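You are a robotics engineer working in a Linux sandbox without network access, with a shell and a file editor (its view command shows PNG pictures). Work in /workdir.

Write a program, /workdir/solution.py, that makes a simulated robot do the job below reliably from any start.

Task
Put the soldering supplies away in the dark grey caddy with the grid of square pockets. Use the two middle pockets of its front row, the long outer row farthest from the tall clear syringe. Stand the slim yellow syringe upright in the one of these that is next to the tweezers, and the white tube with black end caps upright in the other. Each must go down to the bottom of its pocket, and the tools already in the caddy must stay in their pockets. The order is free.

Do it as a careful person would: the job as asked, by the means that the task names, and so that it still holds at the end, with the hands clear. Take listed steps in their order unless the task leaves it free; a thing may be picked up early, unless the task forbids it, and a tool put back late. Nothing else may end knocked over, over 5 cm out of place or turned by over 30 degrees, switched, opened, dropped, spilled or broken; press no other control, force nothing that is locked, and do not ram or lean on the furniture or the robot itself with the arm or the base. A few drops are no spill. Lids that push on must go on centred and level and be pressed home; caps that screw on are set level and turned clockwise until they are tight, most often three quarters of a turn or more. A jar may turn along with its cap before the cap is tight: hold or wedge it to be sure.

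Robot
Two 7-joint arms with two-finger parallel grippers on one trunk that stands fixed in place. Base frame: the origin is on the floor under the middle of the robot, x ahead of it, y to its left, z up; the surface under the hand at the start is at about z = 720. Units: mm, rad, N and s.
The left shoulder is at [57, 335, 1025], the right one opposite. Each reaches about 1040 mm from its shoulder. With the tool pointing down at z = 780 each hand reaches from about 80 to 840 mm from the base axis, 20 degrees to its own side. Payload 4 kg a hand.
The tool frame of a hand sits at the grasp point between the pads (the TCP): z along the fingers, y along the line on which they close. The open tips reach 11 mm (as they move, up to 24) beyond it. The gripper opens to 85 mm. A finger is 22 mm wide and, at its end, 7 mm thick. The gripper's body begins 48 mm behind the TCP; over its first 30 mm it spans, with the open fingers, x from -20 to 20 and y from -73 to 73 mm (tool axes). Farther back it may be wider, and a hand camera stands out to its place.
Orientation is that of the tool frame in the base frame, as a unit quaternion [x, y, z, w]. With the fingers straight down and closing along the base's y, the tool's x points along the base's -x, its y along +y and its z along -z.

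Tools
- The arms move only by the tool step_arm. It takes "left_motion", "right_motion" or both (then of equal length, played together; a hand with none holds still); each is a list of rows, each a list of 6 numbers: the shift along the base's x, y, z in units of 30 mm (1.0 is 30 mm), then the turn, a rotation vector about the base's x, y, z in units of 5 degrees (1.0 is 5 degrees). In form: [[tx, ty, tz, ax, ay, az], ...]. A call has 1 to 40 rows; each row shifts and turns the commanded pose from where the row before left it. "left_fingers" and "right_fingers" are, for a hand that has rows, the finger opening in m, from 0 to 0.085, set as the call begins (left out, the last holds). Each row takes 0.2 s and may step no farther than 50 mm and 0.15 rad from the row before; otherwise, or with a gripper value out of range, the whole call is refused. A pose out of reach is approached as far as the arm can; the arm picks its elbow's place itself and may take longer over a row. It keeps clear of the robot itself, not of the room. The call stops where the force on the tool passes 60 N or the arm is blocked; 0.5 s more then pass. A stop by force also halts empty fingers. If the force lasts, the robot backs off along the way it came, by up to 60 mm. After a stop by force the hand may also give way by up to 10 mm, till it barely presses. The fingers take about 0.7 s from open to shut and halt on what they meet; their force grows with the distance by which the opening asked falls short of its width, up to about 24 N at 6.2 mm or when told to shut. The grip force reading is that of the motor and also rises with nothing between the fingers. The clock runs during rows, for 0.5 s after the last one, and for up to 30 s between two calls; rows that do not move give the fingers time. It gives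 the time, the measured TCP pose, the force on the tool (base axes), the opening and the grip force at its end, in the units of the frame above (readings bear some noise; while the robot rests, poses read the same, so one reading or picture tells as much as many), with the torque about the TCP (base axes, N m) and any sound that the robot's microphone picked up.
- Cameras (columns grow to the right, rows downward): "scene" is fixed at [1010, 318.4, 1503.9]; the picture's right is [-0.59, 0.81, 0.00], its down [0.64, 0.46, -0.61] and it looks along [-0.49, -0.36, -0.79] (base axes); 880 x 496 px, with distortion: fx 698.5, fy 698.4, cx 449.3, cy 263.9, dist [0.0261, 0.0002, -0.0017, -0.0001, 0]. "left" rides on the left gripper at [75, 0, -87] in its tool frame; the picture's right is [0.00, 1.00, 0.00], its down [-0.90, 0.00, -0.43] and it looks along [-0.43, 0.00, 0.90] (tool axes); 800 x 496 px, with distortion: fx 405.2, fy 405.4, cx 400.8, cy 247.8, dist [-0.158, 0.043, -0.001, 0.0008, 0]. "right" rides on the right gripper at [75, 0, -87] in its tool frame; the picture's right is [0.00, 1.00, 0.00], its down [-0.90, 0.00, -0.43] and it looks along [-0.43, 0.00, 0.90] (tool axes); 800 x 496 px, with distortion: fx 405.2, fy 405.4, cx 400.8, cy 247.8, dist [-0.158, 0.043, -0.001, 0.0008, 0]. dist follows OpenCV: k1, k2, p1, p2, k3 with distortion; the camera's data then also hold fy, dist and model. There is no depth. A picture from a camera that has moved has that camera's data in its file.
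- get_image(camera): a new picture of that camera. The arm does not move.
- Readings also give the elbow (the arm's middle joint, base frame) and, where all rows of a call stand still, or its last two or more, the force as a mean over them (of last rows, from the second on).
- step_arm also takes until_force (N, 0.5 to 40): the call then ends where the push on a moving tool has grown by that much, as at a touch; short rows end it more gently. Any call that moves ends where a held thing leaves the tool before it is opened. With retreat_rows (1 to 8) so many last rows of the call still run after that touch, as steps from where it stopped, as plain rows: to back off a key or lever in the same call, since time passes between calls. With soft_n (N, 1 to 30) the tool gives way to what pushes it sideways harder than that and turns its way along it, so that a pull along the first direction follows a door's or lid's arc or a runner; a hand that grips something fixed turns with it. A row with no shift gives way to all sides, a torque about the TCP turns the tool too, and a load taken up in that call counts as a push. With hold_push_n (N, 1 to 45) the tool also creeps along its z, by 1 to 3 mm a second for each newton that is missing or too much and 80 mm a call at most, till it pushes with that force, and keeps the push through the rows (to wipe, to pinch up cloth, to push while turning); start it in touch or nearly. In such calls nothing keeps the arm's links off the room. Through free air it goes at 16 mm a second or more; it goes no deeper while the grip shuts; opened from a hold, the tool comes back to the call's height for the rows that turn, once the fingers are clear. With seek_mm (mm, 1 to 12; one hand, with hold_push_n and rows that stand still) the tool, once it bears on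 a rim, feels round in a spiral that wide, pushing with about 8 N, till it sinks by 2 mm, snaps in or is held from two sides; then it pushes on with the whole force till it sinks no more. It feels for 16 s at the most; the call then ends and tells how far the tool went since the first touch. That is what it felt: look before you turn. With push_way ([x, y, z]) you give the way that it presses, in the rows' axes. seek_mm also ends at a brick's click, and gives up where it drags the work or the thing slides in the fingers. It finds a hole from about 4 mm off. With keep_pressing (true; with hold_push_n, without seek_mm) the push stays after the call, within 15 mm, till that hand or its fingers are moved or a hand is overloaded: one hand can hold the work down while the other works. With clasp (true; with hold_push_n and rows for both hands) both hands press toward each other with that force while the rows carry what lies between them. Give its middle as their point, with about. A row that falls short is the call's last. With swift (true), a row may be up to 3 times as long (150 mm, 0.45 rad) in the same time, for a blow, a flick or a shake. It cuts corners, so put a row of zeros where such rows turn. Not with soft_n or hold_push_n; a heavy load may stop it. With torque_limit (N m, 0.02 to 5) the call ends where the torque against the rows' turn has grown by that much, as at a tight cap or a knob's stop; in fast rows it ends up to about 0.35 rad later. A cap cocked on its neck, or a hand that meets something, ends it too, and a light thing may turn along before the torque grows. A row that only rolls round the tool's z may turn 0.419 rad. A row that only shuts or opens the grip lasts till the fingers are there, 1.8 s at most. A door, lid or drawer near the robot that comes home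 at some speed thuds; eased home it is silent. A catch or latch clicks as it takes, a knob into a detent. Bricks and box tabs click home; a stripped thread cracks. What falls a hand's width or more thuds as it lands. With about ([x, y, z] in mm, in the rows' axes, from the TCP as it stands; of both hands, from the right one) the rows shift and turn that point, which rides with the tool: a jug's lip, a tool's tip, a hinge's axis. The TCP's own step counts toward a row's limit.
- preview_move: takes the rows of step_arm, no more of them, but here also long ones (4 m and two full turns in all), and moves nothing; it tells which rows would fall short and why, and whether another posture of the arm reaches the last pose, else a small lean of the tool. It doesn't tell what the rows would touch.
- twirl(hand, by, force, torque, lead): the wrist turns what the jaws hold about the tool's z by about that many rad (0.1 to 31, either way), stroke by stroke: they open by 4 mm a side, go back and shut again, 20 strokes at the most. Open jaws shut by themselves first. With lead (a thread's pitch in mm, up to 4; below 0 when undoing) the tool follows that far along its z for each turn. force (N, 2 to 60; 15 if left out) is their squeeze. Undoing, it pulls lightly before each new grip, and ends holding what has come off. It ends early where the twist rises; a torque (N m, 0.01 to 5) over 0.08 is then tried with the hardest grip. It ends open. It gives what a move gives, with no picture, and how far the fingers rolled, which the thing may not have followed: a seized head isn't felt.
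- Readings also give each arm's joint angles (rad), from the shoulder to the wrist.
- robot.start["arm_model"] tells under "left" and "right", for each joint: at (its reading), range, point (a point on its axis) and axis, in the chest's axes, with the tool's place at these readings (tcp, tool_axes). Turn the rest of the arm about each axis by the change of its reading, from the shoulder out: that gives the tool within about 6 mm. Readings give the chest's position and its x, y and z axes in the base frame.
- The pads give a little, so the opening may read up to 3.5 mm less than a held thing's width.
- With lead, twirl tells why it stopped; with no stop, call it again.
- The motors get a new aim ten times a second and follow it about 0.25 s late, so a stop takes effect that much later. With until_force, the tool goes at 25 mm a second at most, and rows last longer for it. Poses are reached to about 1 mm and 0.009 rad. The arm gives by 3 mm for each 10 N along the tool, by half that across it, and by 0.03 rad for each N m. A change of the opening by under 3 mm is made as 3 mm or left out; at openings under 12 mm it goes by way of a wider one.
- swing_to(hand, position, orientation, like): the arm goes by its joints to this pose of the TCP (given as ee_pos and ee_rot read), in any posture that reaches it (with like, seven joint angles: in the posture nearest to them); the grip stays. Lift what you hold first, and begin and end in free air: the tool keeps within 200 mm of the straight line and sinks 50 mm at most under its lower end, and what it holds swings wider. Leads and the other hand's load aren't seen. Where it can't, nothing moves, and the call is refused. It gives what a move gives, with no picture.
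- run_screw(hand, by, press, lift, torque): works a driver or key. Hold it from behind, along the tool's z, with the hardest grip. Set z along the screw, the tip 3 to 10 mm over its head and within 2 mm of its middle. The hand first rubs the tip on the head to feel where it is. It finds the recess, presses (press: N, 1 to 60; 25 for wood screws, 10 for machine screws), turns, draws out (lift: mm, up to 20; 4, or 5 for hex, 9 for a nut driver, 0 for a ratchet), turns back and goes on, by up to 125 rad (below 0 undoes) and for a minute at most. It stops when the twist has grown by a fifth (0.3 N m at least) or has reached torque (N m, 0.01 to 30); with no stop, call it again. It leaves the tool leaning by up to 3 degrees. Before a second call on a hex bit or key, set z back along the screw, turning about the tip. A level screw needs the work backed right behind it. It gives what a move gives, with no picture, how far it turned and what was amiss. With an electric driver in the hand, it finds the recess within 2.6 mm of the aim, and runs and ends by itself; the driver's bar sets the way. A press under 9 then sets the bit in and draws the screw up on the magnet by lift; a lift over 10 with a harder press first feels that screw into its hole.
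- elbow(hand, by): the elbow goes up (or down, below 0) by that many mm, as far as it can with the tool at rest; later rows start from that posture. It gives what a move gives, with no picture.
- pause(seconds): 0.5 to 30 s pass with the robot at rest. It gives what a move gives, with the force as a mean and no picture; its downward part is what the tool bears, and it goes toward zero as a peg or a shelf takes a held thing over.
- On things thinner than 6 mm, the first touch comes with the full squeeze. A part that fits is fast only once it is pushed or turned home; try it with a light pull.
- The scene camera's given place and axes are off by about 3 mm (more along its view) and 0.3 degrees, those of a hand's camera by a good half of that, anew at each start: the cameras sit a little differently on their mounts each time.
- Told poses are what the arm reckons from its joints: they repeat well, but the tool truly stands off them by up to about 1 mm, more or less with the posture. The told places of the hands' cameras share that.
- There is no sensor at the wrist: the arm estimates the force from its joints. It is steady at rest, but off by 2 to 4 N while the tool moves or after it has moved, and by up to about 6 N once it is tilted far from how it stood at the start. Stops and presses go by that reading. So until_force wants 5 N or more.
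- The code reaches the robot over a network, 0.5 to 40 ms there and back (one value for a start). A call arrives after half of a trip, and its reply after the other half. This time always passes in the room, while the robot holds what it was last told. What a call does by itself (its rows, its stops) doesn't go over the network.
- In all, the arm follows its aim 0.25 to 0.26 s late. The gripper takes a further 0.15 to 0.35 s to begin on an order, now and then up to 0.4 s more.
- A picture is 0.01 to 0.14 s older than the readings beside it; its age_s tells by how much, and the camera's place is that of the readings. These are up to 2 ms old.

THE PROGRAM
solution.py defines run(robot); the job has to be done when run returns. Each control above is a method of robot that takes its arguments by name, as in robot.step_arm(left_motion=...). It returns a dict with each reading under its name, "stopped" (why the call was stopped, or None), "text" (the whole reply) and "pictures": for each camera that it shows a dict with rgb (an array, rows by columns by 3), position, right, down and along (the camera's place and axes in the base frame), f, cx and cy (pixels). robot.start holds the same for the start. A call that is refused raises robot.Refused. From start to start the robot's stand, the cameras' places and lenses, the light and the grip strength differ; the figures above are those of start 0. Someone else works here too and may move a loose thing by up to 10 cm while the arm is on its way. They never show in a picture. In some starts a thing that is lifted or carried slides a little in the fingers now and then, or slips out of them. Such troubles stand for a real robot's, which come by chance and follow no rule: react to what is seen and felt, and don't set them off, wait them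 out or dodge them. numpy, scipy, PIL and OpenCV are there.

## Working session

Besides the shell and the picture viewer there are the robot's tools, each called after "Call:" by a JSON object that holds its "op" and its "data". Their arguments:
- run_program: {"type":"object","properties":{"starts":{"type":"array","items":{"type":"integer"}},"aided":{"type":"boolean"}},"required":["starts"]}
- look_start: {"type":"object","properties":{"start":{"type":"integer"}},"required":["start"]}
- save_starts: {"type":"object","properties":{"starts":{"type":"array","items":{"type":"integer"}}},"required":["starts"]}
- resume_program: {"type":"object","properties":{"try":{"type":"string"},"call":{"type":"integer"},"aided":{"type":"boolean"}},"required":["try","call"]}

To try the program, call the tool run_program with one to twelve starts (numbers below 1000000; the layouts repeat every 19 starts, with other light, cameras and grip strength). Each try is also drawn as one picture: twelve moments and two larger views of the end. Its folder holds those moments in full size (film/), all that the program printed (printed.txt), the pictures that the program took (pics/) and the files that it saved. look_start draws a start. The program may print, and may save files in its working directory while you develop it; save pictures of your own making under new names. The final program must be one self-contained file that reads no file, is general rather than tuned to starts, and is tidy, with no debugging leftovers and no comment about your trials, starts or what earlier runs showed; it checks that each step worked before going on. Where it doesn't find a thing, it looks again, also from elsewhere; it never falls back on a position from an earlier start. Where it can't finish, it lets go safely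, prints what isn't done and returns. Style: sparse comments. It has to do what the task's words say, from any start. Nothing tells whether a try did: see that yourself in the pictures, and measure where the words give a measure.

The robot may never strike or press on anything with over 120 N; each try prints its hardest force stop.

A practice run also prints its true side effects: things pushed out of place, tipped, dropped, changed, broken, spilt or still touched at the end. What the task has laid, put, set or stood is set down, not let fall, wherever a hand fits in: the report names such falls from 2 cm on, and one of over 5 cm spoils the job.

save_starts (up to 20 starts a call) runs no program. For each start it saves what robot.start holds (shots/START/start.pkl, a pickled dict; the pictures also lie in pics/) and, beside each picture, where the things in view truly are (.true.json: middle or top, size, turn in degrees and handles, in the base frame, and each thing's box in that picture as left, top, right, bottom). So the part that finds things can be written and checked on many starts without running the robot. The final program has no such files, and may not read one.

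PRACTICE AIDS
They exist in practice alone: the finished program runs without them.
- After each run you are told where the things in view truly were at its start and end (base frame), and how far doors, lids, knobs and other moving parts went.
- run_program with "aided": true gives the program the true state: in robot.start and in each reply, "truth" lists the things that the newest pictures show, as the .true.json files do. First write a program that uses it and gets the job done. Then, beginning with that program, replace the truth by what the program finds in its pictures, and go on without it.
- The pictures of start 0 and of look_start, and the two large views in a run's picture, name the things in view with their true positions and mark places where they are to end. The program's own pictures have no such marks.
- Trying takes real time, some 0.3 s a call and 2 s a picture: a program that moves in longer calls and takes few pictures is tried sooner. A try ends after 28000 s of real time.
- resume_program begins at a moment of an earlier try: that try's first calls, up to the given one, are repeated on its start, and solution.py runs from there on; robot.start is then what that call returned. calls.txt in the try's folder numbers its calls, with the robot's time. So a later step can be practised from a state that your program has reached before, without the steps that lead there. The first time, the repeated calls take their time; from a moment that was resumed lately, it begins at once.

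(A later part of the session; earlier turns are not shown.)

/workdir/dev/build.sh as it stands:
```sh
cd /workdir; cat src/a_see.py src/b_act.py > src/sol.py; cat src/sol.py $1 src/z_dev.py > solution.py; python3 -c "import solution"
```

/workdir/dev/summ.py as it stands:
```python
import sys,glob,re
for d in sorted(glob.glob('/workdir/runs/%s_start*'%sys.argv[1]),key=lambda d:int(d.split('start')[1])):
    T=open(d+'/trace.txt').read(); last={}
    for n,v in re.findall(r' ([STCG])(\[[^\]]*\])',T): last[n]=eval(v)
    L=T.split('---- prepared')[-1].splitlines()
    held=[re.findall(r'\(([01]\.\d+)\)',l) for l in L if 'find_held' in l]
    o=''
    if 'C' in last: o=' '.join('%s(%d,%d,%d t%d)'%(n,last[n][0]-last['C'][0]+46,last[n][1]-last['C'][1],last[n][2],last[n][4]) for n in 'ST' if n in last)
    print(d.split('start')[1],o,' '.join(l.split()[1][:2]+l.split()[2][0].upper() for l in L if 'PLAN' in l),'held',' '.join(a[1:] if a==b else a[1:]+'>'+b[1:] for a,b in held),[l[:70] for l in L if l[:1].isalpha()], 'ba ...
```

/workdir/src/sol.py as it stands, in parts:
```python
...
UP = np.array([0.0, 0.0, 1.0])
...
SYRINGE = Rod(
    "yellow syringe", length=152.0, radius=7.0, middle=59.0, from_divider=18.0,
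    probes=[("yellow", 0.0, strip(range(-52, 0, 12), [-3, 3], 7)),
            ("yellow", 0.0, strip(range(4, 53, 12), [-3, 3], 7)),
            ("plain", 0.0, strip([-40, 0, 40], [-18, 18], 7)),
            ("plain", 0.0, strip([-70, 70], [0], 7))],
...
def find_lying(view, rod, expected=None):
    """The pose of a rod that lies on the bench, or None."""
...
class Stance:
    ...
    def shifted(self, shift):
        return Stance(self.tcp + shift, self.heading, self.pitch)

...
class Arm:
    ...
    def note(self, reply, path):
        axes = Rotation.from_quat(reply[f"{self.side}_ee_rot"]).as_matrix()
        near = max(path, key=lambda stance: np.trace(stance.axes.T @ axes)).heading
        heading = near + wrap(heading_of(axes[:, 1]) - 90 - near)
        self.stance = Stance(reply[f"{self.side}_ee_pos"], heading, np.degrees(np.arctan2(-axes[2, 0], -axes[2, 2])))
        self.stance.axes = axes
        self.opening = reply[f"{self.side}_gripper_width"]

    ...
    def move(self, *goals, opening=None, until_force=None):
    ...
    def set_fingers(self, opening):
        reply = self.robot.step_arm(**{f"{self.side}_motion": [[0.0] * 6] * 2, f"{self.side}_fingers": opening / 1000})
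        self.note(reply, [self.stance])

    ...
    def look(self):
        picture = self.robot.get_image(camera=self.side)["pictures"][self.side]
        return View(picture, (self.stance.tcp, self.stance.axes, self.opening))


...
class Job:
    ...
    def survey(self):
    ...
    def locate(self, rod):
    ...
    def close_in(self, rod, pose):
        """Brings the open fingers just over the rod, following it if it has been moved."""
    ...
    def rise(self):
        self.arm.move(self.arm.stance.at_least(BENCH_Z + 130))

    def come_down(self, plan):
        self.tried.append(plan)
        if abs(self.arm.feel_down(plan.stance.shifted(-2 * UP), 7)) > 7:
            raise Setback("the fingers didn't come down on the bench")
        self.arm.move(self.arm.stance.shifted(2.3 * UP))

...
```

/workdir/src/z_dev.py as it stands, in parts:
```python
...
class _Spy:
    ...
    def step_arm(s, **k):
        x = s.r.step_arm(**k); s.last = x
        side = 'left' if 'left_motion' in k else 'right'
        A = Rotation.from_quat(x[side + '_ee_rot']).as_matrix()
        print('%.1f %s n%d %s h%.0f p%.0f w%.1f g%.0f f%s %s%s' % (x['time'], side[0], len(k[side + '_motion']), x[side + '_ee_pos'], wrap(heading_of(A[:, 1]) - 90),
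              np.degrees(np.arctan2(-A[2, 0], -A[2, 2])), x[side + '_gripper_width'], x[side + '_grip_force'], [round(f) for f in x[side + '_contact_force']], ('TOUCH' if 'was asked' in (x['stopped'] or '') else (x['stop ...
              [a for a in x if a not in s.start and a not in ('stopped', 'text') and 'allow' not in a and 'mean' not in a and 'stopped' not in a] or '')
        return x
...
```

Call:
{"op": "run_program", "data": {"starts": [42,44,46,47], "aided": true}}

```text
start 42: the program ran to its end; ended at 148 s after 90 calls; force stops 0; side effects: none; picture: runs/020_start42/film.png
truly, at the start (base frame, mm): flux syringe middle [610.0, 124.0, 727.0], turned 0.0 degrees; tweezer caddy first pocket top [724.0, 65.0, 724.0], turned -90.0 degrees; solder wire tube middle [721.0, -198.0, 733.0], turned 52.0 degrees; tweezer caddy second pocket top [724.0, 34.0, 724.0], turned -90.0 degrees; ceramic tweezers middle [731.0, 105.0, 790.0], turned -135.0 degrees; solder wire middle [700.0, -387.0, 725.0]; glass dispenser dish middle [835.0, -335.0, 841.0], slid to -0.0 (shut 0.0, open 6.0); glass dispenser pump cap middle [835.0, -335.0, 817.0], turned -110.0 degrees; straight tweezers middle [729.0, 134.0, 782.0], turned -135.0 degrees; straight tweezers middle [761.0, 136.0, 795.0], turned -136.0 degrees; glass alcohol dispenser middle [835.0, -335.0, 771.0], turned -110.0 degrees; steel pick middle [758.0, 101.0, 782.0], turned -135.0 degrees; straight tweezers middle [761.0, 74.0, 795.0], turned -136.0 degrees; coated tweezers middle [790.0, 134.0, 798.0], turned -136.0 degrees; straight tweezers middle [789.0, 102.0, 794.0], turned -136.0 degrees; lint-free wipe middle [806.0, 301.0, 791.0], its own corners [[750.0, 367.0,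 791.0], [754.0, 232.0, 791.0], [862.0, 235.0, 791.0], [858.0, 370.0, 791.0]], 100% lying open
truly, at the end (base frame, mm): flux syringe middle [723.0, 69.0, 800.0], turned -98.0 degrees; tweezer caddy first pocket top [724.0, 66.0, 724.0], turned -90.0 degrees; solder wire tube middle [723.0, 35.0, 786.0], turned 75.0 degrees; tweezer caddy second pocket top [724.0, 35.0, 724.0], turned -90.0 degrees; ceramic tweezers middle [731.0, 105.0, 790.0], turned -136.0 degrees; straight tweezers middle [761.0, 74.0, 795.0], turned -136.0 degrees; straight tweezers middle [729.0, 134.0, 782.0], turned -135.0 degrees; steel pick middle [758.0, 101.0, 782.0], turned -135.0 degrees; straight tweezers middle [761.0, 136.0, 795.0], turned -136.0 degrees; solder wire middle [744.0, -57.0, 780.0]; straight tweezers middle [789.0, 102.0, 794.0], turned -136.0 degrees; coated tweezers middle [790.0, 134.0, 798.0], turned -136.0 degrees; large syringe middle [826.0, 75.0, 837.0], turned -136.0 degrees; tweezer caddy middle [770.0, 50.0, 770.0], turned -90.0 degrees; coated tweezers middle [822.0, 134.0, 806.0], turned -135.0 degrees; lint-free wipe middle [806.0, 301.0, 791.0], its own corners [[750.0, 367.0, 791.0], [754.0, 232.0, 791.0], [862.0, 235.0, 791.0], [858.0, 370.0, 791.0]], 100% lying open
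truly, parts that move: glass dispenser dish slides from 0 (shut) to 6 (open) mm: -0 at the start, -0 to -0 on the way, -0 at the end; microscope boom turns from -4 (shut) to 18 (open) degrees: 0 at the start, 0 to 0 on the way, 0 at the end; zoom ring turns from 0 (shut) to 120 (open) degrees: 0 at the start, 0 to 0 on the way, 0 at the end; video microscope slides from -20 (shut) to 20 (open) mm: -0 at the start, -0 to -0 on the way, -0 at the end; focus knob turns from -180 (shut) to 180 (open) degrees: -0.3 at the start, -0.3 to -0.3 on the way, -0.3 at the end; microscope head arm turns from -35 (shut) to 35 (open) degrees: -0 at the start, -0 to -0 on the way, -0 at the end; elbow lock knob turns from 0 (shut) to 180 (open) degrees: 0 at the start, 0 to 0 on the way, 0 at the end; microscope elbow turns from -40 (shut) to 6 (open) degrees: 0 at the start, 0 to 0 on the way, 0 at the end

start 44: the program ran to its end; ended at 123 s after 81 calls; force stops 0; side effects: none; picture: runs/020_start44/film.png
truly, at the start (base frame, mm): flux syringe middle [660.0, 174.0, 727.0], turned 0.0 degrees; solder wire tube middle [771.0, -148.0, 733.0], turned 52.0 degrees; ceramic tweezers middle [781.0, 155.0, 790.0], turned -135.0 degrees; straight tweezers middle [779.0, 184.0, 782.0], turned -135.0 degrees; straight tweezers middle [811.0, 186.0, 795.0], turned -136.0 degrees; lint-free wipe middle [856.0, 351.0, 791.0], its own corners [[800.0, 416.0, 791.0], [804.0, 281.0, 791.0], [912.0, 285.0, 791.0], [908.0, 420.0, 791.0]], 100% lying open; steel pick middle [808.0, 151.0, 782.0], turned -135.0 degrees; coated tweezers middle [840.0, 184.0, 798.0], turned -136.0 degrees; sealed wipe pack middle [854.0, 353.0, 774.0], turned -90.0 degrees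; straight tweezers middle [811.0, 124.0, 795.0], turned -136.0 degrees; straight tweezers middle [839.0, 152.0, 794.0], turned -136.0 degrees; sealed wipe pack middle [854.0, 354.0, 741.0], turned -90.0 degrees; coated tweezers middle [873.0, 183.0, 806.0], turned -135.0 degrees; wipe tray middle [854.0, 354.0, 741.0], turned -90.0 degrees; steel probe middle [840.0, 121.0, 789.0], turned -135.0 degrees; large syringe middle [876.0, 125.0, 837.0], turned -136.0 degrees
truly, at the end (base frame, mm): flux syringe middle [773.0, 119.0, 800.0], turned 81.0 degrees; tweezer caddy first pocket top [774.0, 115.0, 724.0], turned -90.0 degrees; solder wire tube middle [774.0, 85.0, 786.0], turned -11.0 degrees; tweezer caddy second pocket top [774.0, 84.0, 724.0], turned -90.0 degrees; ceramic tweezers middle [781.0, 155.0, 790.0], turned -136.0 degrees; straight tweezers middle [811.0, 124.0, 795.0], turned -136.0 degrees; straight tweezers middle [779.0, 184.0, 782.0], turned -135.0 degrees; steel pick middle [808.0, 151.0, 782.0], turned -135.0 degrees; straight tweezers middle [811.0, 186.0, 795.0], turned -136.0 degrees; straight tweezers middle [839.0, 152.0, 794.0], turned -136.0 degrees; steel probe middle [840.0, 121.0, 789.0], turned -135.0 degrees; solder wire middle [775.0, -40.0, 773.0]; coated tweezers middle [840.0, 184.0, 798.0], turned -136.0 degrees; large syringe middle [876.0, 125.0, 837.0], turned -136.0 degrees; tweezer caddy middle [820.0, 100.0, 770.0], turned -90.0 degrees; coated tweezers middle [873.0, 183.0, 806.0], turned -135.0 degrees
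truly, parts that move: glass dispenser dish slides from 0 (shut) to 6 (open) mm: -0 at the start, -0 to -0 on the way, -0 at the end; elbow lock knob turns from 0 (shut) to 180 (open) degrees: 0 at the start, 0 to 0 on the way, 0 at the end; microscope elbow turns from -40 (shut) to 6 (open) degrees: 0 at the start, 0 to 0 on the way, 0 at the end; microscope boom turns from -4 (shut) to 18 (open) degrees: 0 at the start, 0 to 0 on the way, 0 at the end
yellow syringe: stopped in row 2 (right hand): the held thing left the tool; the commanded pose is now the mea

start 46: the program ran to its end; ended at 115 s after 75 calls; force stops 0; side effects: none; picture: runs/020_start46/film.png
truly, at the start (base frame, mm): flux syringe middle [660.0, 124.0, 727.0], turned 0.0 degrees; tweezer caddy first pocket top [774.0, 65.0, 724.0], turned -90.0 degrees; solder wire tube middle [771.0, -198.0, 733.0], turned 52.0 degrees; tweezer caddy second pocket top [774.0, 34.0, 724.0], turned -90.0 degrees; ceramic tweezers middle [781.0, 105.0, 790.0], turned -135.0 degrees; straight tweezers middle [779.0, 134.0, 782.0], turned -135.0 degrees; straight tweezers middle [811.0, 136.0, 795.0], turned -136.0 degrees; steel pick middle [808.0, 101.0, 782.0], turned -135.0 degrees; straight tweezers middle [811.0, 74.0, 795.0], turned -136.0 degrees; coated tweezers middle [840.0, 134.0, 798.0], turned -136.0 degrees; solder wire middle [750.0, -387.0, 725.0]; straight tweezers middle [839.0, 102.0, 794.0], turned -136.0 degrees; lint-free wipe middle [856.0, 301.0, 791.0], its own corners [[800.0, 366.0, 791.0], [804.0, 231.0, 791.0], [912.0, 235.0, 791.0], [908.0, 370.0, 791.0]], 100% lying open; coated tweezers middle [873.0, 133.0, 806.0], turned -135.0 degrees;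 steel probe middle [840.0, 71.0, 789.0], turned -135.0 degrees; glass dispenser dish middle [885.0, -335.0, 841.0], slid to -0.0 (shut 0.0, open 6.0)
truly, at the end (base frame, mm): flux syringe middle [773.0, 68.0, 800.0], turned 95.0 degrees; tweezer caddy first pocket top [774.0, 65.0, 724.0], turned -90.0 degrees; solder wire tube middle [774.0, 34.0, 786.0], turned 59.0 degrees; tweezer caddy second pocket top [774.0, 34.0, 724.0], turned -90.0 degrees; ceramic tweezers middle [781.0, 105.0, 790.0], turned -136.0 degrees; straight tweezers middle [811.0, 74.0, 795.0], turned -136.0 degrees; straight tweezers middle [779.0, 134.0, 782.0], turned -135.0 degrees; steel pick middle [808.0, 101.0, 782.0], turned -135.0 degrees; straight tweezers middle [811.0, 136.0, 795.0], turned -136.0 degrees; solder wire middle [765.0, -81.0, 772.0]; straight tweezers middle [839.0, 102.0, 794.0], turned -136.0 degrees; steel probe middle [840.0, 71.0, 789.0], turned -135.0 degrees; coated tweezers middle [840.0, 134.0, 798.0], turned -136.0 degrees; large syringe middle [876.0, 75.0, 837.0], turned -136.0 degrees; tweezer caddy middle [820.0, 50.0, 770.0], turned -90.0 degrees; coated tweezers middle [873.0, 133.0, 806.0], turned -135.0 degrees
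truly, parts that move: glass dispenser dish slides from 0 (shut) to 6 (open) mm: -0 at the start, -0 to -0 on the way, -0 at the end; elbow lock knob turns from 0 (shut) to 180 (open) degrees: 0 at the start, 0 to 0 on the way, 0 at the end; microscope elbow turns from -40 (shut) to 6 (open) degrees: 0 at the start, 0 to 0 on the way, 0 at the end
yellow syringe: stopped in row 2 (right hand): the held thing left the tool; the commanded pose is now the mea

start 47: the program ran to its end; ended at 90 s after 58 calls; force stops 0; side effects: none; picture: runs/020_start47/film.png
truly, at the start (base frame, mm): flux syringe middle [660.0, 174.0, 727.0], turned 0.0 degrees; tweezer caddy first pocket top [774.0, 115.0, 724.0], turned -90.0 degrees; solder wire tube middle [771.0, -148.0, 733.0], turned 52.0 degrees; tweezer caddy second pocket top [774.0, 84.0, 724.0], turned -90.0 degrees; ceramic tweezers middle [781.0, 155.0, 790.0], turned -135.0 degrees; straight tweezers middle [779.0, 184.0, 782.0], turned -135.0 degrees; straight tweezers middle [811.0, 186.0, 795.0], turned -136.0 degrees; lint-free wipe middle [856.0, 351.0, 791.0], its own corners [[800.0, 417.0, 791.0], [804.0, 282.0, 791.0], [912.0, 285.0, 791.0], [908.0, 420.0, 791.0]], 100% lying open; sealed wipe pack middle [854.0, 353.0, 774.0], turned -90.0 degrees; coated tweezers middle [840.0, 184.0, 798.0], turned -136.0 degrees; steel pick middle [808.0, 151.0, 782.0], turned -135.0 degrees; straight tweezers middle [811.0, 124.0, 795.0], turned -136.0 degrees; sealed wipe pack middle [854.0, 354.0, 741.0], turned -90.0 degrees; straight tweezers middle [839.0, 152.0, 794.0], turned -136.0 degrees; wipe tray middle [854.0, 354.0, 741.0], turned -90.0 degrees; coated tweezers middle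 [873.0, 184.0, 806.0], turned -135.0 degrees
truly, at the end (base frame, mm): flux syringe middle [774.0, 118.0, 800.0], turned 91.0 degrees; tweezer caddy first pocket top [774.0, 116.0, 724.0], turned -90.0 degrees; solder wire tube middle [772.0, 85.0, 786.0], turned 73.0 degrees; tweezer caddy second pocket top [774.0, 85.0, 724.0], turned -90.0 degrees; ceramic tweezers middle [781.0, 155.0, 790.0], turned -136.0 degrees; straight tweezers middle [811.0, 124.0, 795.0], turned -136.0 degrees; straight tweezers middle [779.0, 184.0, 782.0], turned -135.0 degrees; steel pick middle [808.0, 151.0, 782.0], turned -135.0 degrees; straight tweezers middle [811.0, 186.0, 795.0], turned -136.0 degrees; solder wire middle [789.0, -7.0, 779.0]; straight tweezers middle [839.0, 152.0, 794.0], turned -136.0 degrees; steel probe middle [840.0, 121.0, 789.0], turned -135.0 degrees; coated tweezers middle [840.0, 184.0, 798.0], turned -136.0 degrees; large syringe middle [876.0, 125.0, 837.0], turned -136.0 degrees; tweezer caddy middle [820.0, 100.0, 770.0], turned -90.0 degrees; coated tweezers middle [872.0, 184.0, 806.0], turned -135.0 degrees
truly, parts that move: glass dispenser dish slides from 0 (shut) to 6 (open) mm: -0 at the start, -0 to -0 on the way, -0 at the end; elbow lock knob turns from 0 (shut) to 180 (open) degrees: 0 at the start, 0 to 0 on the way, 0 at the end; microscope elbow turns from -40 (shut) to 6 (open) degrees: 0 at the start, 0 to 0 on the way, 0 at the end
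```

```bash
cd /workdir && python3 dev/summ.py 020; for s in 44 46 47; do echo == $s; grep -v "pic\|preview" runs/020_start$s/trace.txt | sed -n 6,44p | cut -c1-200 | sed 's/stopped in row \(.\).*pose is now the/LEFT-TOOL row \1/' | awk '/p4[3-7] w13/{exit} {print}'; done
```

```text
42 S(-1,19,800 t0) T(-1,-15,786 t180) stR puL puR stR shR stR held .98 .93 .98 .95 .93 .95 [] badprev 0
44 S(-1,19,800 t0) T(0,-15,786 t180) stR stR shR stR stR held .0 .0 .95 .96 .99 .98 .94 ['yellow syringe: stopped in row 2 (right hand): the held thing left the'] badprev 0
46 S(-1,18,800 t0) T(0,-16,786 t180) stR stR shR stR held .98 .97 .95 .98 .9 .98 .9 ['yellow syringe: stopped in row 2 (right hand): the held thing left the'] badprev 0
47 S(0,18,800 t0) T(-2,-15,786 t180) stR shR stR held .99 .93 .97 .98 .95 .98 [] badprev 0
== 44
      find_lying (([659.6, 249.0, 726.6], -90.0, 89.8), [(1.0, 1.0), (0.78, 1.0), (0.77, 1.0)])
   PLAN stand right [660. 143. 745.] -90 -45 106.0 36.0 -> [767. 117. 811.] 0 1.0
10.4 r n17 [659.5, 143.3, 855.6] h-90 p-45 w35.6 g0 f[1, 0, -1]  
      find_lying (([660.6, 251.6, 726.6], -89.9, 89.9), [(1.0, 1.0), (0.68, 1.0)])
11.8 r n4 [658.5, 142.6, 780.3] h-90 p-45 w35.6 g0 f[1, 0, 0]  
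      find_lying (([660.4, 251.2, 726.5], -89.9, 90.0), [(1.0, 1.0), (0.68, 1.0)])
15.7 r n20 [662.0, 144.8, 744.5] h-90 p-45 w35.6 g0 f[1, -1, 1] TOUCH 
16.6 r n2 [661.8, 144.8, 746.4] h-90 p-45 w36.0 g0 f[2, -1, -1]  
18.4 r n2 [661.9, 144.7, 746.4] h-90 p-45 w13.6 g29 f[2, -1, -1]  S[661, 174, 727, 1, 90] 
      find_held (([660.2, 251.0, 726.6], -89.1, 90.1), '(([-0.2,  0.1, -0.2,  0.1,  0.6]), (1.0), (1.0))')
19.4 r n2 [661.4, 145.1, 774.8] h-90 p-45 w0.0 g23 f[1, 0, 0] LEFT-TOOL row 2 S[666, 177, 727, 2, 90] 
yellow syringe: LEFT-TOOL row 2 measured one
   pause 
22.4 r n2 [661.5, 145.0, 774.9] h-90 p-45 w26.0 g0 f[1, 0, 0]  
23.7 r n4 [660.8, 145.3, 850.4] h-90 p-45 w26.0 g0 f[0, -1, -2]  
28.4 r n21 [657.0, 99.4, 908.2] h0 p45 w85.3 g0 f[1, -1, -2]  
      find_caddy (([822.2, 99.3, 719.0], 0.0), [0.88, 0.58, 0.57, 0.34])
      find_standing (None, [0.1, -10.4, -0.0, -0.0, 0.1], 0.04)
      find_standing (None, [0.5, 5.8, 0.7, 0.9, -0.5], 0.47)
31.0 r n8 [650.7, -20.7, 954.6] h-0 p-0 w20.4 g0 f[1, 0, 0]  
      find_lying (([663.5, 251.7, 726.8], -88.5, 89.8), [(1.0, 1.0), (0.77, 1.0), (0.75, 1.0)])
   PLAN stand right [666. 146. 746.] -88 -35 106.0 36.0 -> [768. 117. 812.] 0 1.5
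35.1 r n16 [666.1, 146.1, 855.6] h-88 p-35 w36.4 g0 f[1, 0, -1]  
      find_lying (([663.9, 254.5, 726.1], -88.4, 89.7), [(1.0, 1.0), (0.68, 1.0)])
36.5 r n4 [665.9, 145.6, 781.2] h-88 p-35 w36.4 g0 f[1, -1, 0]  
      find_lying (([664.2, 253.9, 726.6], -88.4, 90.1), [(1.0, 1.0), (0.68, 1.0)])
40.5 r n20 [667.5, 148.1, 745.8] h-88 p-35 w36.0 g0 f[1, 0, 0] TOUCH 
41.4 r n2 [667.7, 148.0, 747.8] h-88 p-35 w36.4 g0 f[1, 0, -1]  
42.9 r n2 [667.7, 148.2, 747.6] h-88 p-35 w13.2 g29 f[1, 0, -1]  S[666, 178, 727, 2, 90] 
      find_held (([663.7, 254.2, 726.2], -87.8, 89.9), '(([ 0.3, -0.2, -0.2,  0.1,  0.6]), (1.0), (1.0))')
44.0 r n2 [667.4, 147.4, 776.0] h-88 p-35 w13.2 g29 f[0, -1, -1]  S[666, 177, 755, 2, 90] 
48.8 r n21 [669.3, 119.1, 912.2] h-0 p55 w13.2 g29 f[0, -1, -2]  S[690, 119, 881, 81, 0] 
      find_held (([691.7, 118.1, 804.9], 177.9, 0.7), '(([ 1.2, -0.7, -0.7, -0. , -0.4]), (0.95), (0.95))')
      find_caddy (([822.0, 99.5, 719.4], 0.0), [0.93, 0.57, 0.55, 0.49])
50.3 r n4 [754.0, 118.5, 913.3] h0 p54 w13.2 g29 f[1, -1, -1]  S[774, 118, 882, 81, 0] 
      find_held (([775.3, 117.5, 805.7], 168.1, 0.1), '(([ 0. , -0.1, -0.1, -0. , -0. ]), (0.96), (0.96))')
      find_caddy (([822.8, 99.1, 719.6], -0.0), [0.94, 0.64, 0.32, 0.3])
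57.6 r n34 [756.0, 119.3, 831.9] h0 p54 w13.2 g29 f[0, -1, -1] TOUCH S[776, 119, 800, 81, 1] 
58.9 r n2 [754.9, 119.6, 831.9] h0 p54 w21.1 g0 f[1, -1, -2]  S[772, 119, 800, 81, 0] 
== 46
      find_lying (([658.1, 198.3, 726.8], -90.0, 89.8), [(1.0, 1.0), (0.82, 1.0), (0.75, 1.0)])
   PLAN stand right [658.  92. 745.] -90 -45 106.0 36.0 -> [765.  66. 811.] 0 1.0
11.0 r n17 [658.5, 91.9, 856.2] h-90 p-45 w36.1 g0 f[-1, 3, -2]  
      find_lying (([659.8, 200.8, 728.0], -90.0, 90.5), [(1.0, 1.0), (0.68, 1.0)])
12.4 r n4 [657.8, 91.9, 779.1] h-90 p-45 w36.1 g0 f[-2, 1, 1]  
      find_lying (([659.7, 200.5, 728.5], -90.0, 90.6), [(1.0, 1.0), (0.68, 1.0)])
16.2 r n19 [659.7, 95.0, 744.0] h-90 p-45 w36.1 g0 f[1, 1, 2] TOUCH 
17.1 r n2 [659.2, 95.1, 745.8] h-90 p-45 w36.1 g0 f[1, 0, 0]  
18.6 r n2 [658.9, 95.2, 745.9] h-90 p-45 w13.6 g36 f[1, 0, 0]  S[659, 124, 727, -1, 90] 
      find_held (([659.5, 200.6, 728.5], -90.8, 90.6), '(([ 0.1, -0. , -0.7, -0.1, -1.1]), (0.98), (0.98))')
19.8 r n2 [658.8, 95.1, 774.7] h-90 p-45 w0.0 g29 f[0, 1, 1] LEFT-TOOL row 2 S[661, 122, 727, 0, 90] 
yellow syringe: LEFT-TOOL row 2 measured one
   pause 
22.6 r n2 [658.9, 95.1, 774.7] h-90 p-45 w26.0 g0 f[0, 1, 1]  
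23.9 r n4 [658.6, 95.0, 850.3] h-90 p-45 w26.0 g0 f[0, 1, 0]  
28.7 r n21 [654.2, 47.1, 908.3] h0 p45 w85.1 g0 f[-3, 0, -2]  
      find_caddy (([819.1, 48.0, 718.3], 0.2), [0.88, 0.59, 0.58, 0.49])
      find_standing (None, [0.2, -9.6, 0.0, -0.0, 1.0], 0.02)
      find_standing (None, [1.7, 5.7, 2.0, 1.7, -0.9], 0.43)
31.2 r n8 [651.0, -20.3, 955.0] h-0 p-0 w20.5 g0 f[-2, -1, 0]  
      find_lying (([657.6, 196.1, 726.6], -89.6, 89.7), [(1.0, 1.0), (0.72, 1.0), (0.66, 1.0)])
   PLAN stand right [658.  90. 746.] -90 -35 106.0 36.0 -> [764.  66. 811.] 0 1.5
35.3 r n16 [658.0, 90.5, 856.1] h-89 p-35 w36.3 g0 f[-1, -2, 0]  
      find_lying (([659.6, 198.8, 727.7], -89.6, 90.2), [(1.0, 1.0), (0.68, 1.0)])
36.6 r n4 [658.8, 89.9, 780.8] h-90 p-35 w36.3 g0 f[0, 2, 1]  
      find_lying (([659.5, 198.5, 728.0], -89.6, 90.3), [(1.0, 1.0), (0.68, 1.0)])
40.5 r n20 [659.8, 92.9, 744.8] h-90 p-35 w36.3 g0 f[-1, 0, 2] TOUCH 
41.5 r n2 [659.4, 92.9, 747.0] h-90 p-35 w36.3 g0 f[0, 1, 0]  
43.0 r n2 [659.5, 92.8, 747.0] h-90 p-35 w13.6 g36 f[0, 1, 0]  S[660, 122, 727, -1, 90] 
      find_held (([660.1, 198.5, 728.3], -90.8, 90.4), '(([-0. ,  0.1, -0.7, -0.1, -1.2]), (0.97), (0.97))')
43.9 r n2 [659.5, 93.0, 775.3] h-90 p-35 w13.6 g36 f[0, 0, 1]  S[659, 122, 755, -1, 90] 
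48.6 r n21 [667.9, 64.8, 911.3] h-0 p55 w13.6 g36 f[-4, 0, -4]  S[688, 65, 883, 95, 1] 
      find_held (([687.0, 64.4, 805.2], -79.9, 0.9), '(([ 0.6,  0.3, -1.2, -0.1,  0.2]), (0.95), (0.95))')
      find_caddy (([819.1, 47.4, 718.0], 0.2), [0.93, 0.56, 0.55, 0.54])
50.2 r n4 [754.0, 65.2, 910.2] h0 p56 w13.6 g36 f[-3, 0, -1]  S[774, 66, 882, 95, 1] 
      find_held (([773.8, 64.4, 804.1], -114.7, 0.7), '(([ 0.1, -0.1,  0. , -0.1,  0.2]), (0.98), (0.98))')
      find_caddy (([819.5, 47.6, 718.1], 0.2), [0.91, 0.62, 0.6, 0.32])
57.3 r n34 [753.0, 66.4, 827.9] h0 p55 w13.6 g36 f[-4, 0, 0] TOUCH S[773, 67, 800, 95, 1] 
58.4 r n2 [753.0, 66.4, 827.7] h0 p55 w21.1 g0 f[-4, 0, -1]  S[773, 68, 800, 95, 0] 
== 47
      find_lying (([661.4, 250.2, 726.5], -90.0, 89.6), [(1.0, 1.0), (0.78, 1.0), (0.75, 1.0)])
   PLAN stand right [661. 144. 745.] -90 -45 106.0 36.0 -> [768. 118. 813.] 0 1.0
10.6 r n17 [661.9, 143.9, 856.0] h-90 p-45 w36.5 g0 f[-1, 1, 0]  
      find_lying (([661.7, 249.3, 725.4], -89.9, 89.3), [(1.0, 1.0), (0.68, 1.0)])
12.0 r n4 [661.8, 143.8, 780.1] h-90 p-45 w36.5 g0 f[0, 1, 0]  
      find_lying (([661.8, 249.2, 725.4], -89.9, 89.5), [(1.0, 1.0), (0.68, 1.0)])
15.8 r n19 [661.7, 143.8, 744.1] h-90 p-45 w36.5 g0 f[1, 0, -1] TOUCH 
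16.7 r n2 [661.7, 143.5, 746.4] h-90 p-45 w36.5 g0 f[0, 2, 0]  
18.2 r n2 [661.8, 143.5, 746.4] h-90 p-45 w13.5 g23 f[-1, 0, 0]  S[661, 174, 727, 1, 90] 
      find_held (([661.5, 249.4, 725.6], -88.8, 89.7), '(([0.3, 0.2, 1.9, 0.1, 1.2]), (0.99), (0.99))')
19.2 r n2 [660.9, 144.2, 774.4] h-90 p-45 w13.5 g23 f[0, 0, -1]  S[661, 175, 755, 1, 90] 
```

```bash
cd /workdir && grep -E "PLAN|S\[|T\[" runs/020_start42/trace.txt | cut -c1-150 | head -24; for r in 012 013 014 015 016 017 018 020; do echo $r $(ls -d runs/${r}_* | wc -l) $(grep -l "left the tool" runs/${r}_*/trace.txt); done
```

```text
   PLAN stand right [611.  93. 745.] -90 -45 106.0 36.0 -> [719.  68. 811.] 0 1.0
12.6 r n4 [610.8, 92.9, 780.0] h-90 p-45 w36.0 g0 f[0, 0, 0]  S[680, 86, 727, -169, 90] 
14.3 r n4 [610.2, 92.4, 849.9] h-90 p-45 w36.0 g0 f[0, -1, 0]  S[681, 86, 727, -169, 90] 
   PLAN push left [666. 178. 747.] 0 4 0 0 -> [666.  88. 747.] 0 1.5
38.5 l n32 [667.2, 87.5, 746.9] h1 p4 w0.0 g16 f[0, 0, 0]  S[686, 1, 727, -165, 90] 
   PLAN push right [663.  93. 748.] 0 12 0 0 -> [663.   3. 748.] 0 1.5
62.7 r n32 [663.3, 3.5, 748.1] h-0 p12 w0.0 g18 f[-1, 0, -1]  S[700, -76, 727, -163, 90] 
   PLAN stand right [ 710. -105.  745.] -72 -45 106.0 36.0 -> [719.  68. 811.] 0 0.8
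77.1 r n2 [709.4, -103.9, 746.0] h-73 p-45 w13.6 g23 f[1, 0, -1]  S[701, -76, 727, -162, 90] 
78.0 r n2 [709.1, -104.2, 774.3] h-73 p-45 w13.6 g23 f[0, 0, 1]  S[700, -76, 755, -162, 90] 
82.8 r n21 [622.5, 68.5, 912.6] h-0 p44 w13.6 g23 f[2, 2, -4]  S[641, 68, 882, -98, 0] 
84.7 r n4 [708.9, 68.7, 914.4] h-0 p43 w13.6 g23 f[1, 1, -3]  S[727, 69, 883, -98, 2] 
91.7 r n34 [707.0, 69.7, 830.4] h-0 p43 w13.6 g22 f[1, 1, -1] TOUCH S[725, 69, 800, -98, 2] 
93.0 r n2 [706.8, 69.5, 830.1] h0 p44 w21.6 g0 f[1, 1, -2]  S[724, 69, 800, -98, 0] 
94.3 r n4 [627.1, 69.9, 855.7] h-0 p43 w21.6 g0 f[0, 0, -2]  S[723, 69, 800, -98, 0] 
   PLAN shift right [ 722. -198.  744.] -38 0 61.5 44.0 -> [ 623. -129.  744.] -100 0.6
109.3 r n2 [721.5, -197.9, 746.7] h-37 p0 w21.6 g23 f[0, -1, -1]  T[722, -198, 733, 52, 92] 
110.2 r n2 [722.6, -198.3, 775.2] h-37 p0 w21.6 g23 f[0, -1, 0]  T[722, -198, 761, 52, 92] 
113.0 r n11 [621.5, -129.1, 771.9] h-100 p-0 w21.6 g23 f[0, 0, -1]  T[622, -129, 758, -10, 91] 
116.0 r n16 [623.5, -129.2, 744.9] h-100 p-0 w21.6 g23 f[2, 0, -1] TOUCH T[624, -129, 731, -10, 90] 
   PLAN stand right [ 615. -173.  745.] -100 -45 106.0 44.0 -> [719.  35. 811.] 0 1.1
128.5 r n2 [617.4, -172.1, 745.6] h-100 p-45 w21.6 g23 f[0, 0, 0]  T[625, -129, 731, -10, 90] 
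129.4 r n2 [616.3, -172.4, 773.4] h-100 p-45 w21.6 g22 f[0, 0, 0]  T[624, -129, 759, -10, 90] 
134.3 r n22 [627.2, 35.8, 912.3] h-0 p44 w21.6 g22 f[2, 1, -2]  T[641, 36, 868, 74, 178] 
012 12
013 4
014 1
015 1 runs/015_start3/trace.txt
016 8
017 12 runs/017_start31/trace.txt
018 3
020 4 runs/020_start44/trace.txt runs/020_start46/trace.txt
```

```bash
cd /workdir && cat > dev/x.py <<'E'

def run(robot):
    job = Job(robot); job.survey(); rod = SYRINGE
    pose = job.locate(rod)
    for extra in (0, 0, 0, 1.5, 1.5, 3, 3, 4):
        job.tried = []
        plan, pose = job.close_in(rod, pose); arm = job.arm
        job.come_down(plan)
        if extra: arm.move(arm.stance.shifted(extra * UP))
        arm.set_fingers(0); low = arm.stance; w = [arm.opening]
        try:
            arm.move(low.shifted(14 * UP)); w.append(arm.opening)
            rows = [[0, 0, .5, 0, 0, 0], [0, 0, -.5, 0, 0, 0], [0, .8, 0, 0, 0, 1], [0, -.8, 0, 0, 0, -1]] * 4
            r = robot.step_arm(right_motion=rows); arm.note(r, [low]); w.append(arm.opening)
            if arm.opening > 5: arm.move(low)
        except Setback: w.append('out')
        print('extra', extra, plan.action, low.tcp[2], w)
        arm.set_fingers(36); job.rise()
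        pose = find_lying(arm.look(), rod, pose) or job.locate(rod)
E
sh dev/build.sh dev/x.py; python3 - <<'E'
import glob,re
for f in sorted(glob.glob('/workdir/runs/0[12][0-9]_start*/trace.txt')):
    if f.split('/')[-2][:3]<'012': continue
    w=0
    for l in open(f):
        m=re.search(r' w(\d+\.\d)',l)
        if m: w=float(m.group(1))
        if 'find_held' in l:
            v=[float(x) for x in re.search(r"'\(\(\[([^\]]*)\]",l).group(1).split(',')]
            if abs(v[0])>2 or abs(v[1])>2.5 or abs(v[3])>1: print(f.split('/')[-2],'S' if w<17 else 'T',v)
E
```

```text
012_start19 T [0.6, -3.2, -0.8, -0.2, 0.2]
012_start19 T [2.5, 0.0, -0.2, -0.1, 0.1]
012_start21 T [2.1, -0.4, -0.9, 0.7, 0.5]
015_start3 S [1.8, -3.0, -1.3, -0.0, -0.7]
015_start3 T [3.7, -10.1, -0.6, 1.3, -0.3]
015_start3 T [0.6, -3.4, -0.7, 1.5, -0.4]
016_start1 S [-0.3, -3.2, 1.3, -0.1, -0.3]
017_start26 T [0.8, -3.9, -1.1, 0.2, -0.2]
017_start29 S [-0.6, -3.0, 1.1, -0.1, 1.3]
017_start30 T [0.5, -3.6, -1.4, 0.9, -0.9]
017_start31 T [2.6, -3.4, -2.3, 0.6, -0.8]
```

Call:
{"op": "run_program", "data": {"starts": [44,46], "aided": true}}

```text
start 44: the program ran to its end; ended at 148 s after 119 calls; force stops 0; side effects: none; picture: runs/021_start44/film.png
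truly, at the start (base frame, mm): flux syringe middle [660.0, 174.0, 727.0], turned 0.0 degrees; solder wire tube middle [771.0, -148.0, 733.0], turned 52.0 degrees; ceramic tweezers middle [781.0, 155.0, 790.0], turned -135.0 degrees; straight tweezers middle [779.0, 184.0, 782.0], turned -135.0 degrees; straight tweezers middle [811.0, 186.0, 795.0], turned -136.0 degrees; lint-free wipe middle [856.0, 351.0, 791.0], its own corners [[800.0, 416.0, 791.0], [804.0, 281.0, 791.0], [912.0, 285.0, 791.0], [908.0, 420.0, 791.0]], 100% lying open; steel pick middle [808.0, 151.0, 782.0], turned -135.0 degrees; coated tweezers middle [840.0, 184.0, 798.0], turned -136.0 degrees; sealed wipe pack middle [854.0, 353.0, 774.0], turned -90.0 degrees; straight tweezers middle [811.0, 124.0, 795.0], turned -136.0 degrees; straight tweezers middle [839.0, 152.0, 794.0], turned -136.0 degrees; sealed wipe pack middle [854.0, 354.0, 741.0], turned -90.0 degrees; coated tweezers middle [873.0, 183.0, 806.0], turned -135.0 degrees; wipe tray middle [854.0, 354.0, 741.0], turned -90.0 degrees; steel probe middle [840.0, 121.0, 789.0], turned -135.0 degrees; large syringe middle [876.0, 125.0, 837.0], turned -136.0 degrees
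truly, at the end (base frame, mm): flux syringe middle [655.0, 182.0, 727.0], turned 0.0 degrees; solder wire tube middle [771.0, -148.0, 733.0], turned 52.0 degrees; ceramic tweezers middle [781.0, 155.0, 790.0], turned -136.0 degrees; straight tweezers middle [779.0, 184.0, 782.0], turned -135.0 degrees; straight tweezers middle [811.0, 186.0, 795.0], turned -136.0 degrees; straight tweezers middle [811.0, 124.0, 795.0], turned -136.0 degrees; steel pick middle [808.0, 151.0, 782.0], turned -135.0 degrees; straight tweezers middle [839.0, 152.0, 794.0], turned -136.0 degrees; coated tweezers middle [840.0, 184.0, 798.0], turned -136.0 degrees; steel probe middle [840.0, 121.0, 789.0], turned -135.0 degrees; tweezer caddy middle [820.0, 100.0, 770.0], turned -90.0 degrees; large syringe middle [876.0, 125.0, 837.0], turned -136.0 degrees; coated tweezers middle [873.0, 183.0, 806.0], turned -135.0 degrees; lint-free wipe middle [856.0, 351.0, 791.0], its own corners [[800.0, 416.0, 791.0], [804.0, 281.0, 791.0], [912.0, 285.0, 791.0], [908.0, 420.0, 791.0]], 100% lying open; sealed wipe pack middle [854.0, 353.0, 774.0], turned -90.0 degrees; sealed wipe pack middle [854.0, 354.0, 741.0], turned -90.0 degrees
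truly, parts that move: glass dispenser dish slides from 0 (shut) to 6 (open) mm: -0 at the start, -0 to -0 on the way, -0 at the end
extra 0 stand 746.5 [13.6, 13.6, 0.0]
extra 0 stand 746.5 [13.6, 13.6, 0.0]
extra 0 stand 746.8 [13.2, 13.2, 0.0]
extra 1.5 stand 747.9 [13.2, 13.2, 13.2]
extra 1.5 stand 748.4 [13.6, 13.6, 13.2]
extra 3 stand 749.5 [13.2, 13.2, 13.2]
extra 3 stand 749.4 [13.2, 13.2, 13.2]
extra 4 stand 750.8 [13.2, 13.2, 13.2]

start 46: the program ran to its end; ended at 181 s after 133 calls; force stops 0; side effects: none; picture: runs/021_start46/film.png
truly, at the start (base frame, mm): flux syringe middle [660.0, 124.0, 727.0], turned 0.0 degrees; tweezer caddy first pocket top [774.0, 65.0, 724.0], turned -90.0 degrees; solder wire tube middle [771.0, -198.0, 733.0], turned 52.0 degrees; tweezer caddy second pocket top [774.0, 34.0, 724.0], turned -90.0 degrees; ceramic tweezers middle [781.0, 105.0, 790.0], turned -135.0 degrees; straight tweezers middle [779.0, 134.0, 782.0], turned -135.0 degrees; straight tweezers middle [811.0, 136.0, 795.0], turned -136.0 degrees; steel pick middle [808.0, 101.0, 782.0], turned -135.0 degrees; straight tweezers middle [811.0, 74.0, 795.0], turned -136.0 degrees; coated tweezers middle [840.0, 134.0, 798.0], turned -136.0 degrees; solder wire middle [750.0, -387.0, 725.0]; straight tweezers middle [839.0, 102.0, 794.0], turned -136.0 degrees; lint-free wipe middle [856.0, 301.0, 791.0], its own corners [[800.0, 366.0, 791.0], [804.0, 231.0, 791.0], [912.0, 235.0, 791.0], [908.0, 370.0, 791.0]], 100% lying open; coated tweezers middle [873.0, 133.0, 806.0], turned -135.0 degrees; steel probe middle [840.0, 71.0, 789.0], turned -135.0 degrees; glass dispenser dish middle [885.0, -335.0, 841.0], slid to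 -0.0 (shut 0.0, open 6.0)
truly, at the end (base frame, mm): flux syringe middle [731.0, 164.0, 727.0], turned -174.0 degrees; tweezer caddy first pocket top [774.0, 65.0, 724.0], turned -90.0 degrees; solder wire tube middle [771.0, -198.0, 733.0], turned 52.0 degrees; tweezer caddy second pocket top [774.0, 34.0, 724.0], turned -90.0 degrees; ceramic tweezers middle [781.0, 105.0, 790.0], turned -136.0 degrees; straight tweezers middle [779.0, 134.0, 782.0], turned -135.0 degrees; straight tweezers middle [811.0, 136.0, 795.0], turned -136.0 degrees; coated tweezers middle [840.0, 134.0, 798.0], turned -136.0 degrees; steel pick middle [808.0, 101.0, 782.0], turned -135.0 degrees; straight tweezers middle [839.0, 102.0, 794.0], turned -136.0 degrees; lint-free wipe middle [856.0, 301.0, 791.0], its own corners [[800.0, 366.0, 791.0], [804.0, 231.0, 791.0], [912.0, 235.0, 791.0], [908.0, 370.0, 791.0]], 100% lying open; coated tweezers middle [873.0, 133.0, 806.0], turned -135.0 degrees; straight tweezers middle [811.0, 74.0, 795.0], turned -136.0 degrees; sealed wipe pack middle [854.0, 303.0, 774.0], turned -90.0 degrees; sealed wipe pack middle [854.0, 304.0, 741.0], turned -90.0 degrees; steel probe middle [840.0, 71.0, 789.0], turned -135.0 degrees
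truly, parts that move: glass dispenser dish slides from 0 (shut) to 6 (open) mm: -0 at the start, -0 to -0 on the way, -0 at the end; zoom ring turns from 0 (shut) to 120 (open) degrees: 0 at the start, 0 to 0 on the way, 0 at the end; video microscope slides from -20 (shut) to 20 (open) mm: -0 at the start, -0 to -0 on the way, -0 at the end; focus knob turns from -180 (shut) to 180 (open) degrees: -0.3 at the start, -0.3 to -0.3 on the way, -0.3 at the end; microscope head arm turns from -35 (shut) to 35 (open) degrees: -0 at the start, -0 to -0 on the way, -0 at the end; head lock knob turns from 0 (shut) to 180 (open) degrees: 0 at the start, 0 to 0 on the way, 0 at the end
extra 0 shift 745.3 [13.6, 13.6, 13.2]
extra 0 shift 744.8 [13.2, 13.2, 13.2]
extra 0 shift 744.7 [13.2, 13.2, 13.2]
extra 1.5 shift 746.7 [13.6, 13.6, 13.2]
extra 1.5 shift 746.0 [13.6, 13.6, 13.6]
extra 3 shift 749.9 [13.6, 13.6, 13.6]
extra 3 shift 750.0 [13.6, 13.6, 13.6]
extra 4 shift 751.0 [13.6, 13.2, 13.2]
```

```bash
cd /workdir && sed -i 's/for extra in (0, 0, 0, 1.5, 1.5, 3, 3, 4)/for extra in (1.5, 1.5, 1.5, 0, 0, 0, 1.5, 0, -1, -1, 0)/' dev/x.py; sh dev/build.sh dev/x.py; grep -v "pic\|preview\|find_" runs/021_start44/trace.txt | sed -n 4,50p | cut -c1-200 | sed 's/stopped in row \([0-9]*\).*pose is now the/LEFT-TOOL row \1/' | grep -v "w3[56]\.. g0 f[^]]*\]  $"
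```

```text
6.2 r n7 [650.4, -20.9, 954.5] h-0 p0 w19.6 g0 f[1, 0, -1]  
   PLAN stand right [660. 143. 745.] -90 -45 106.0 36.0 -> [767. 117. 811.] 0 1.0
15.7 r n19 [660.4, 145.4, 744.3] h-90 p-45 w35.6 g0 f[1, -1, 1] TOUCH 
18.5 r n2 [660.2, 145.4, 746.5] h-90 p-45 w13.6 g29 f[2, -1, -1]  
19.4 r n2 [660.0, 144.5, 759.9] h-90 p-45 w13.6 g29 f[1, 0, 0]  S[659, 173, 740, 0, 90] 
23.0 r n16 [660.4, 157.7, 760.6] h-87 p-45 w0.0 g24 f[1, 0, -2] stopped in row 15 (right hand): the held thing left the tool; the commanded pose is now th S[654, 179, 727, 0, 90] 
extra 0 stand 746.5 [13.6, 13.6, 0.0]
   PLAN stand right [655. 150. 745.] -90 -45 106.0 36.0 -> [767. 117. 811.] 0 1.0
32.0 r n19 [655.6, 148.7, 744.4] h-90 p-45 w36.0 g0 f[1, -1, 1] TOUCH 
34.4 r n2 [655.3, 149.2, 746.5] h-90 p-45 w13.6 g29 f[1, 0, 0]  S[654, 179, 727, 1, 90] 
35.3 r n2 [655.0, 148.6, 760.5] h-90 p-45 w13.6 g28 f[2, 0, -2]  S[654, 178, 741, 1, 90] 
37.4 r n16 [655.1, 169.9, 760.6] h-85 p-45 w0.0 g24 f[1, -1, 0] LEFT-TOOL row 8 S[654, 183, 727, -1, 90] 
extra 0 stand 746.5 [13.6, 13.6, 0.0]
   PLAN stand right [654. 154. 745.] -91 -45 106.0 36.0 -> [767. 117. 811.] 0 1.0
46.4 r n19 [655.1, 154.3, 744.6] h-91 p-45 w36.0 g0 f[0, -1, 0] TOUCH 
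48.6 r n2 [654.3, 154.5, 746.8] h-91 p-45 w13.2 g29 f[0, -1, -1]  
49.5 r n2 [654.5, 154.5, 761.4] h-91 p-45 w13.2 g29 f[1, -1, 0]  S[654, 183, 742, -1, 90] 
52.6 r n16 [654.6, 153.5, 772.5] h-91 p-45 w0.0 g23 f[1, 0, -1] stopped in row 14 (right hand): the held thing left the tool; the commanded pose is now th S[654, 185, 727, 0, 90] 
extra 0 stand 746.8 [13.2, 13.2, 0.0]
   PLAN stand right [654. 156. 745.] -90 -45 106.0 36.0 -> [767. 117. 811.] 0 1.0
61.6 r n19 [655.0, 155.8, 744.6] h-90 p-45 w36.0 g0 f[1, -1, 1] TOUCH 
64.9 r n2 [654.6, 155.7, 747.9] h-90 p-45 w13.2 g28 f[1, -1, -1]  
65.8 r n2 [654.4, 156.4, 761.4] h-90 p-45 w13.2 g29 f[1, 0, -1]  S[654, 185, 741, 0, 90] 
69.5 r n16 [653.2, 157.0, 762.2] h-90 p-45 w13.2 g28 f[1, 1, 0]  S[653, 186, 742, -1, 90] 
70.5 r n2 [655.7, 154.1, 747.4] h-90 p-45 w13.2 g29 f[0, 1, -1]  S[655, 183, 727, 0, 90] 
extra 1.5 stand 747.9 [13.2, 13.2, 13.2]
```

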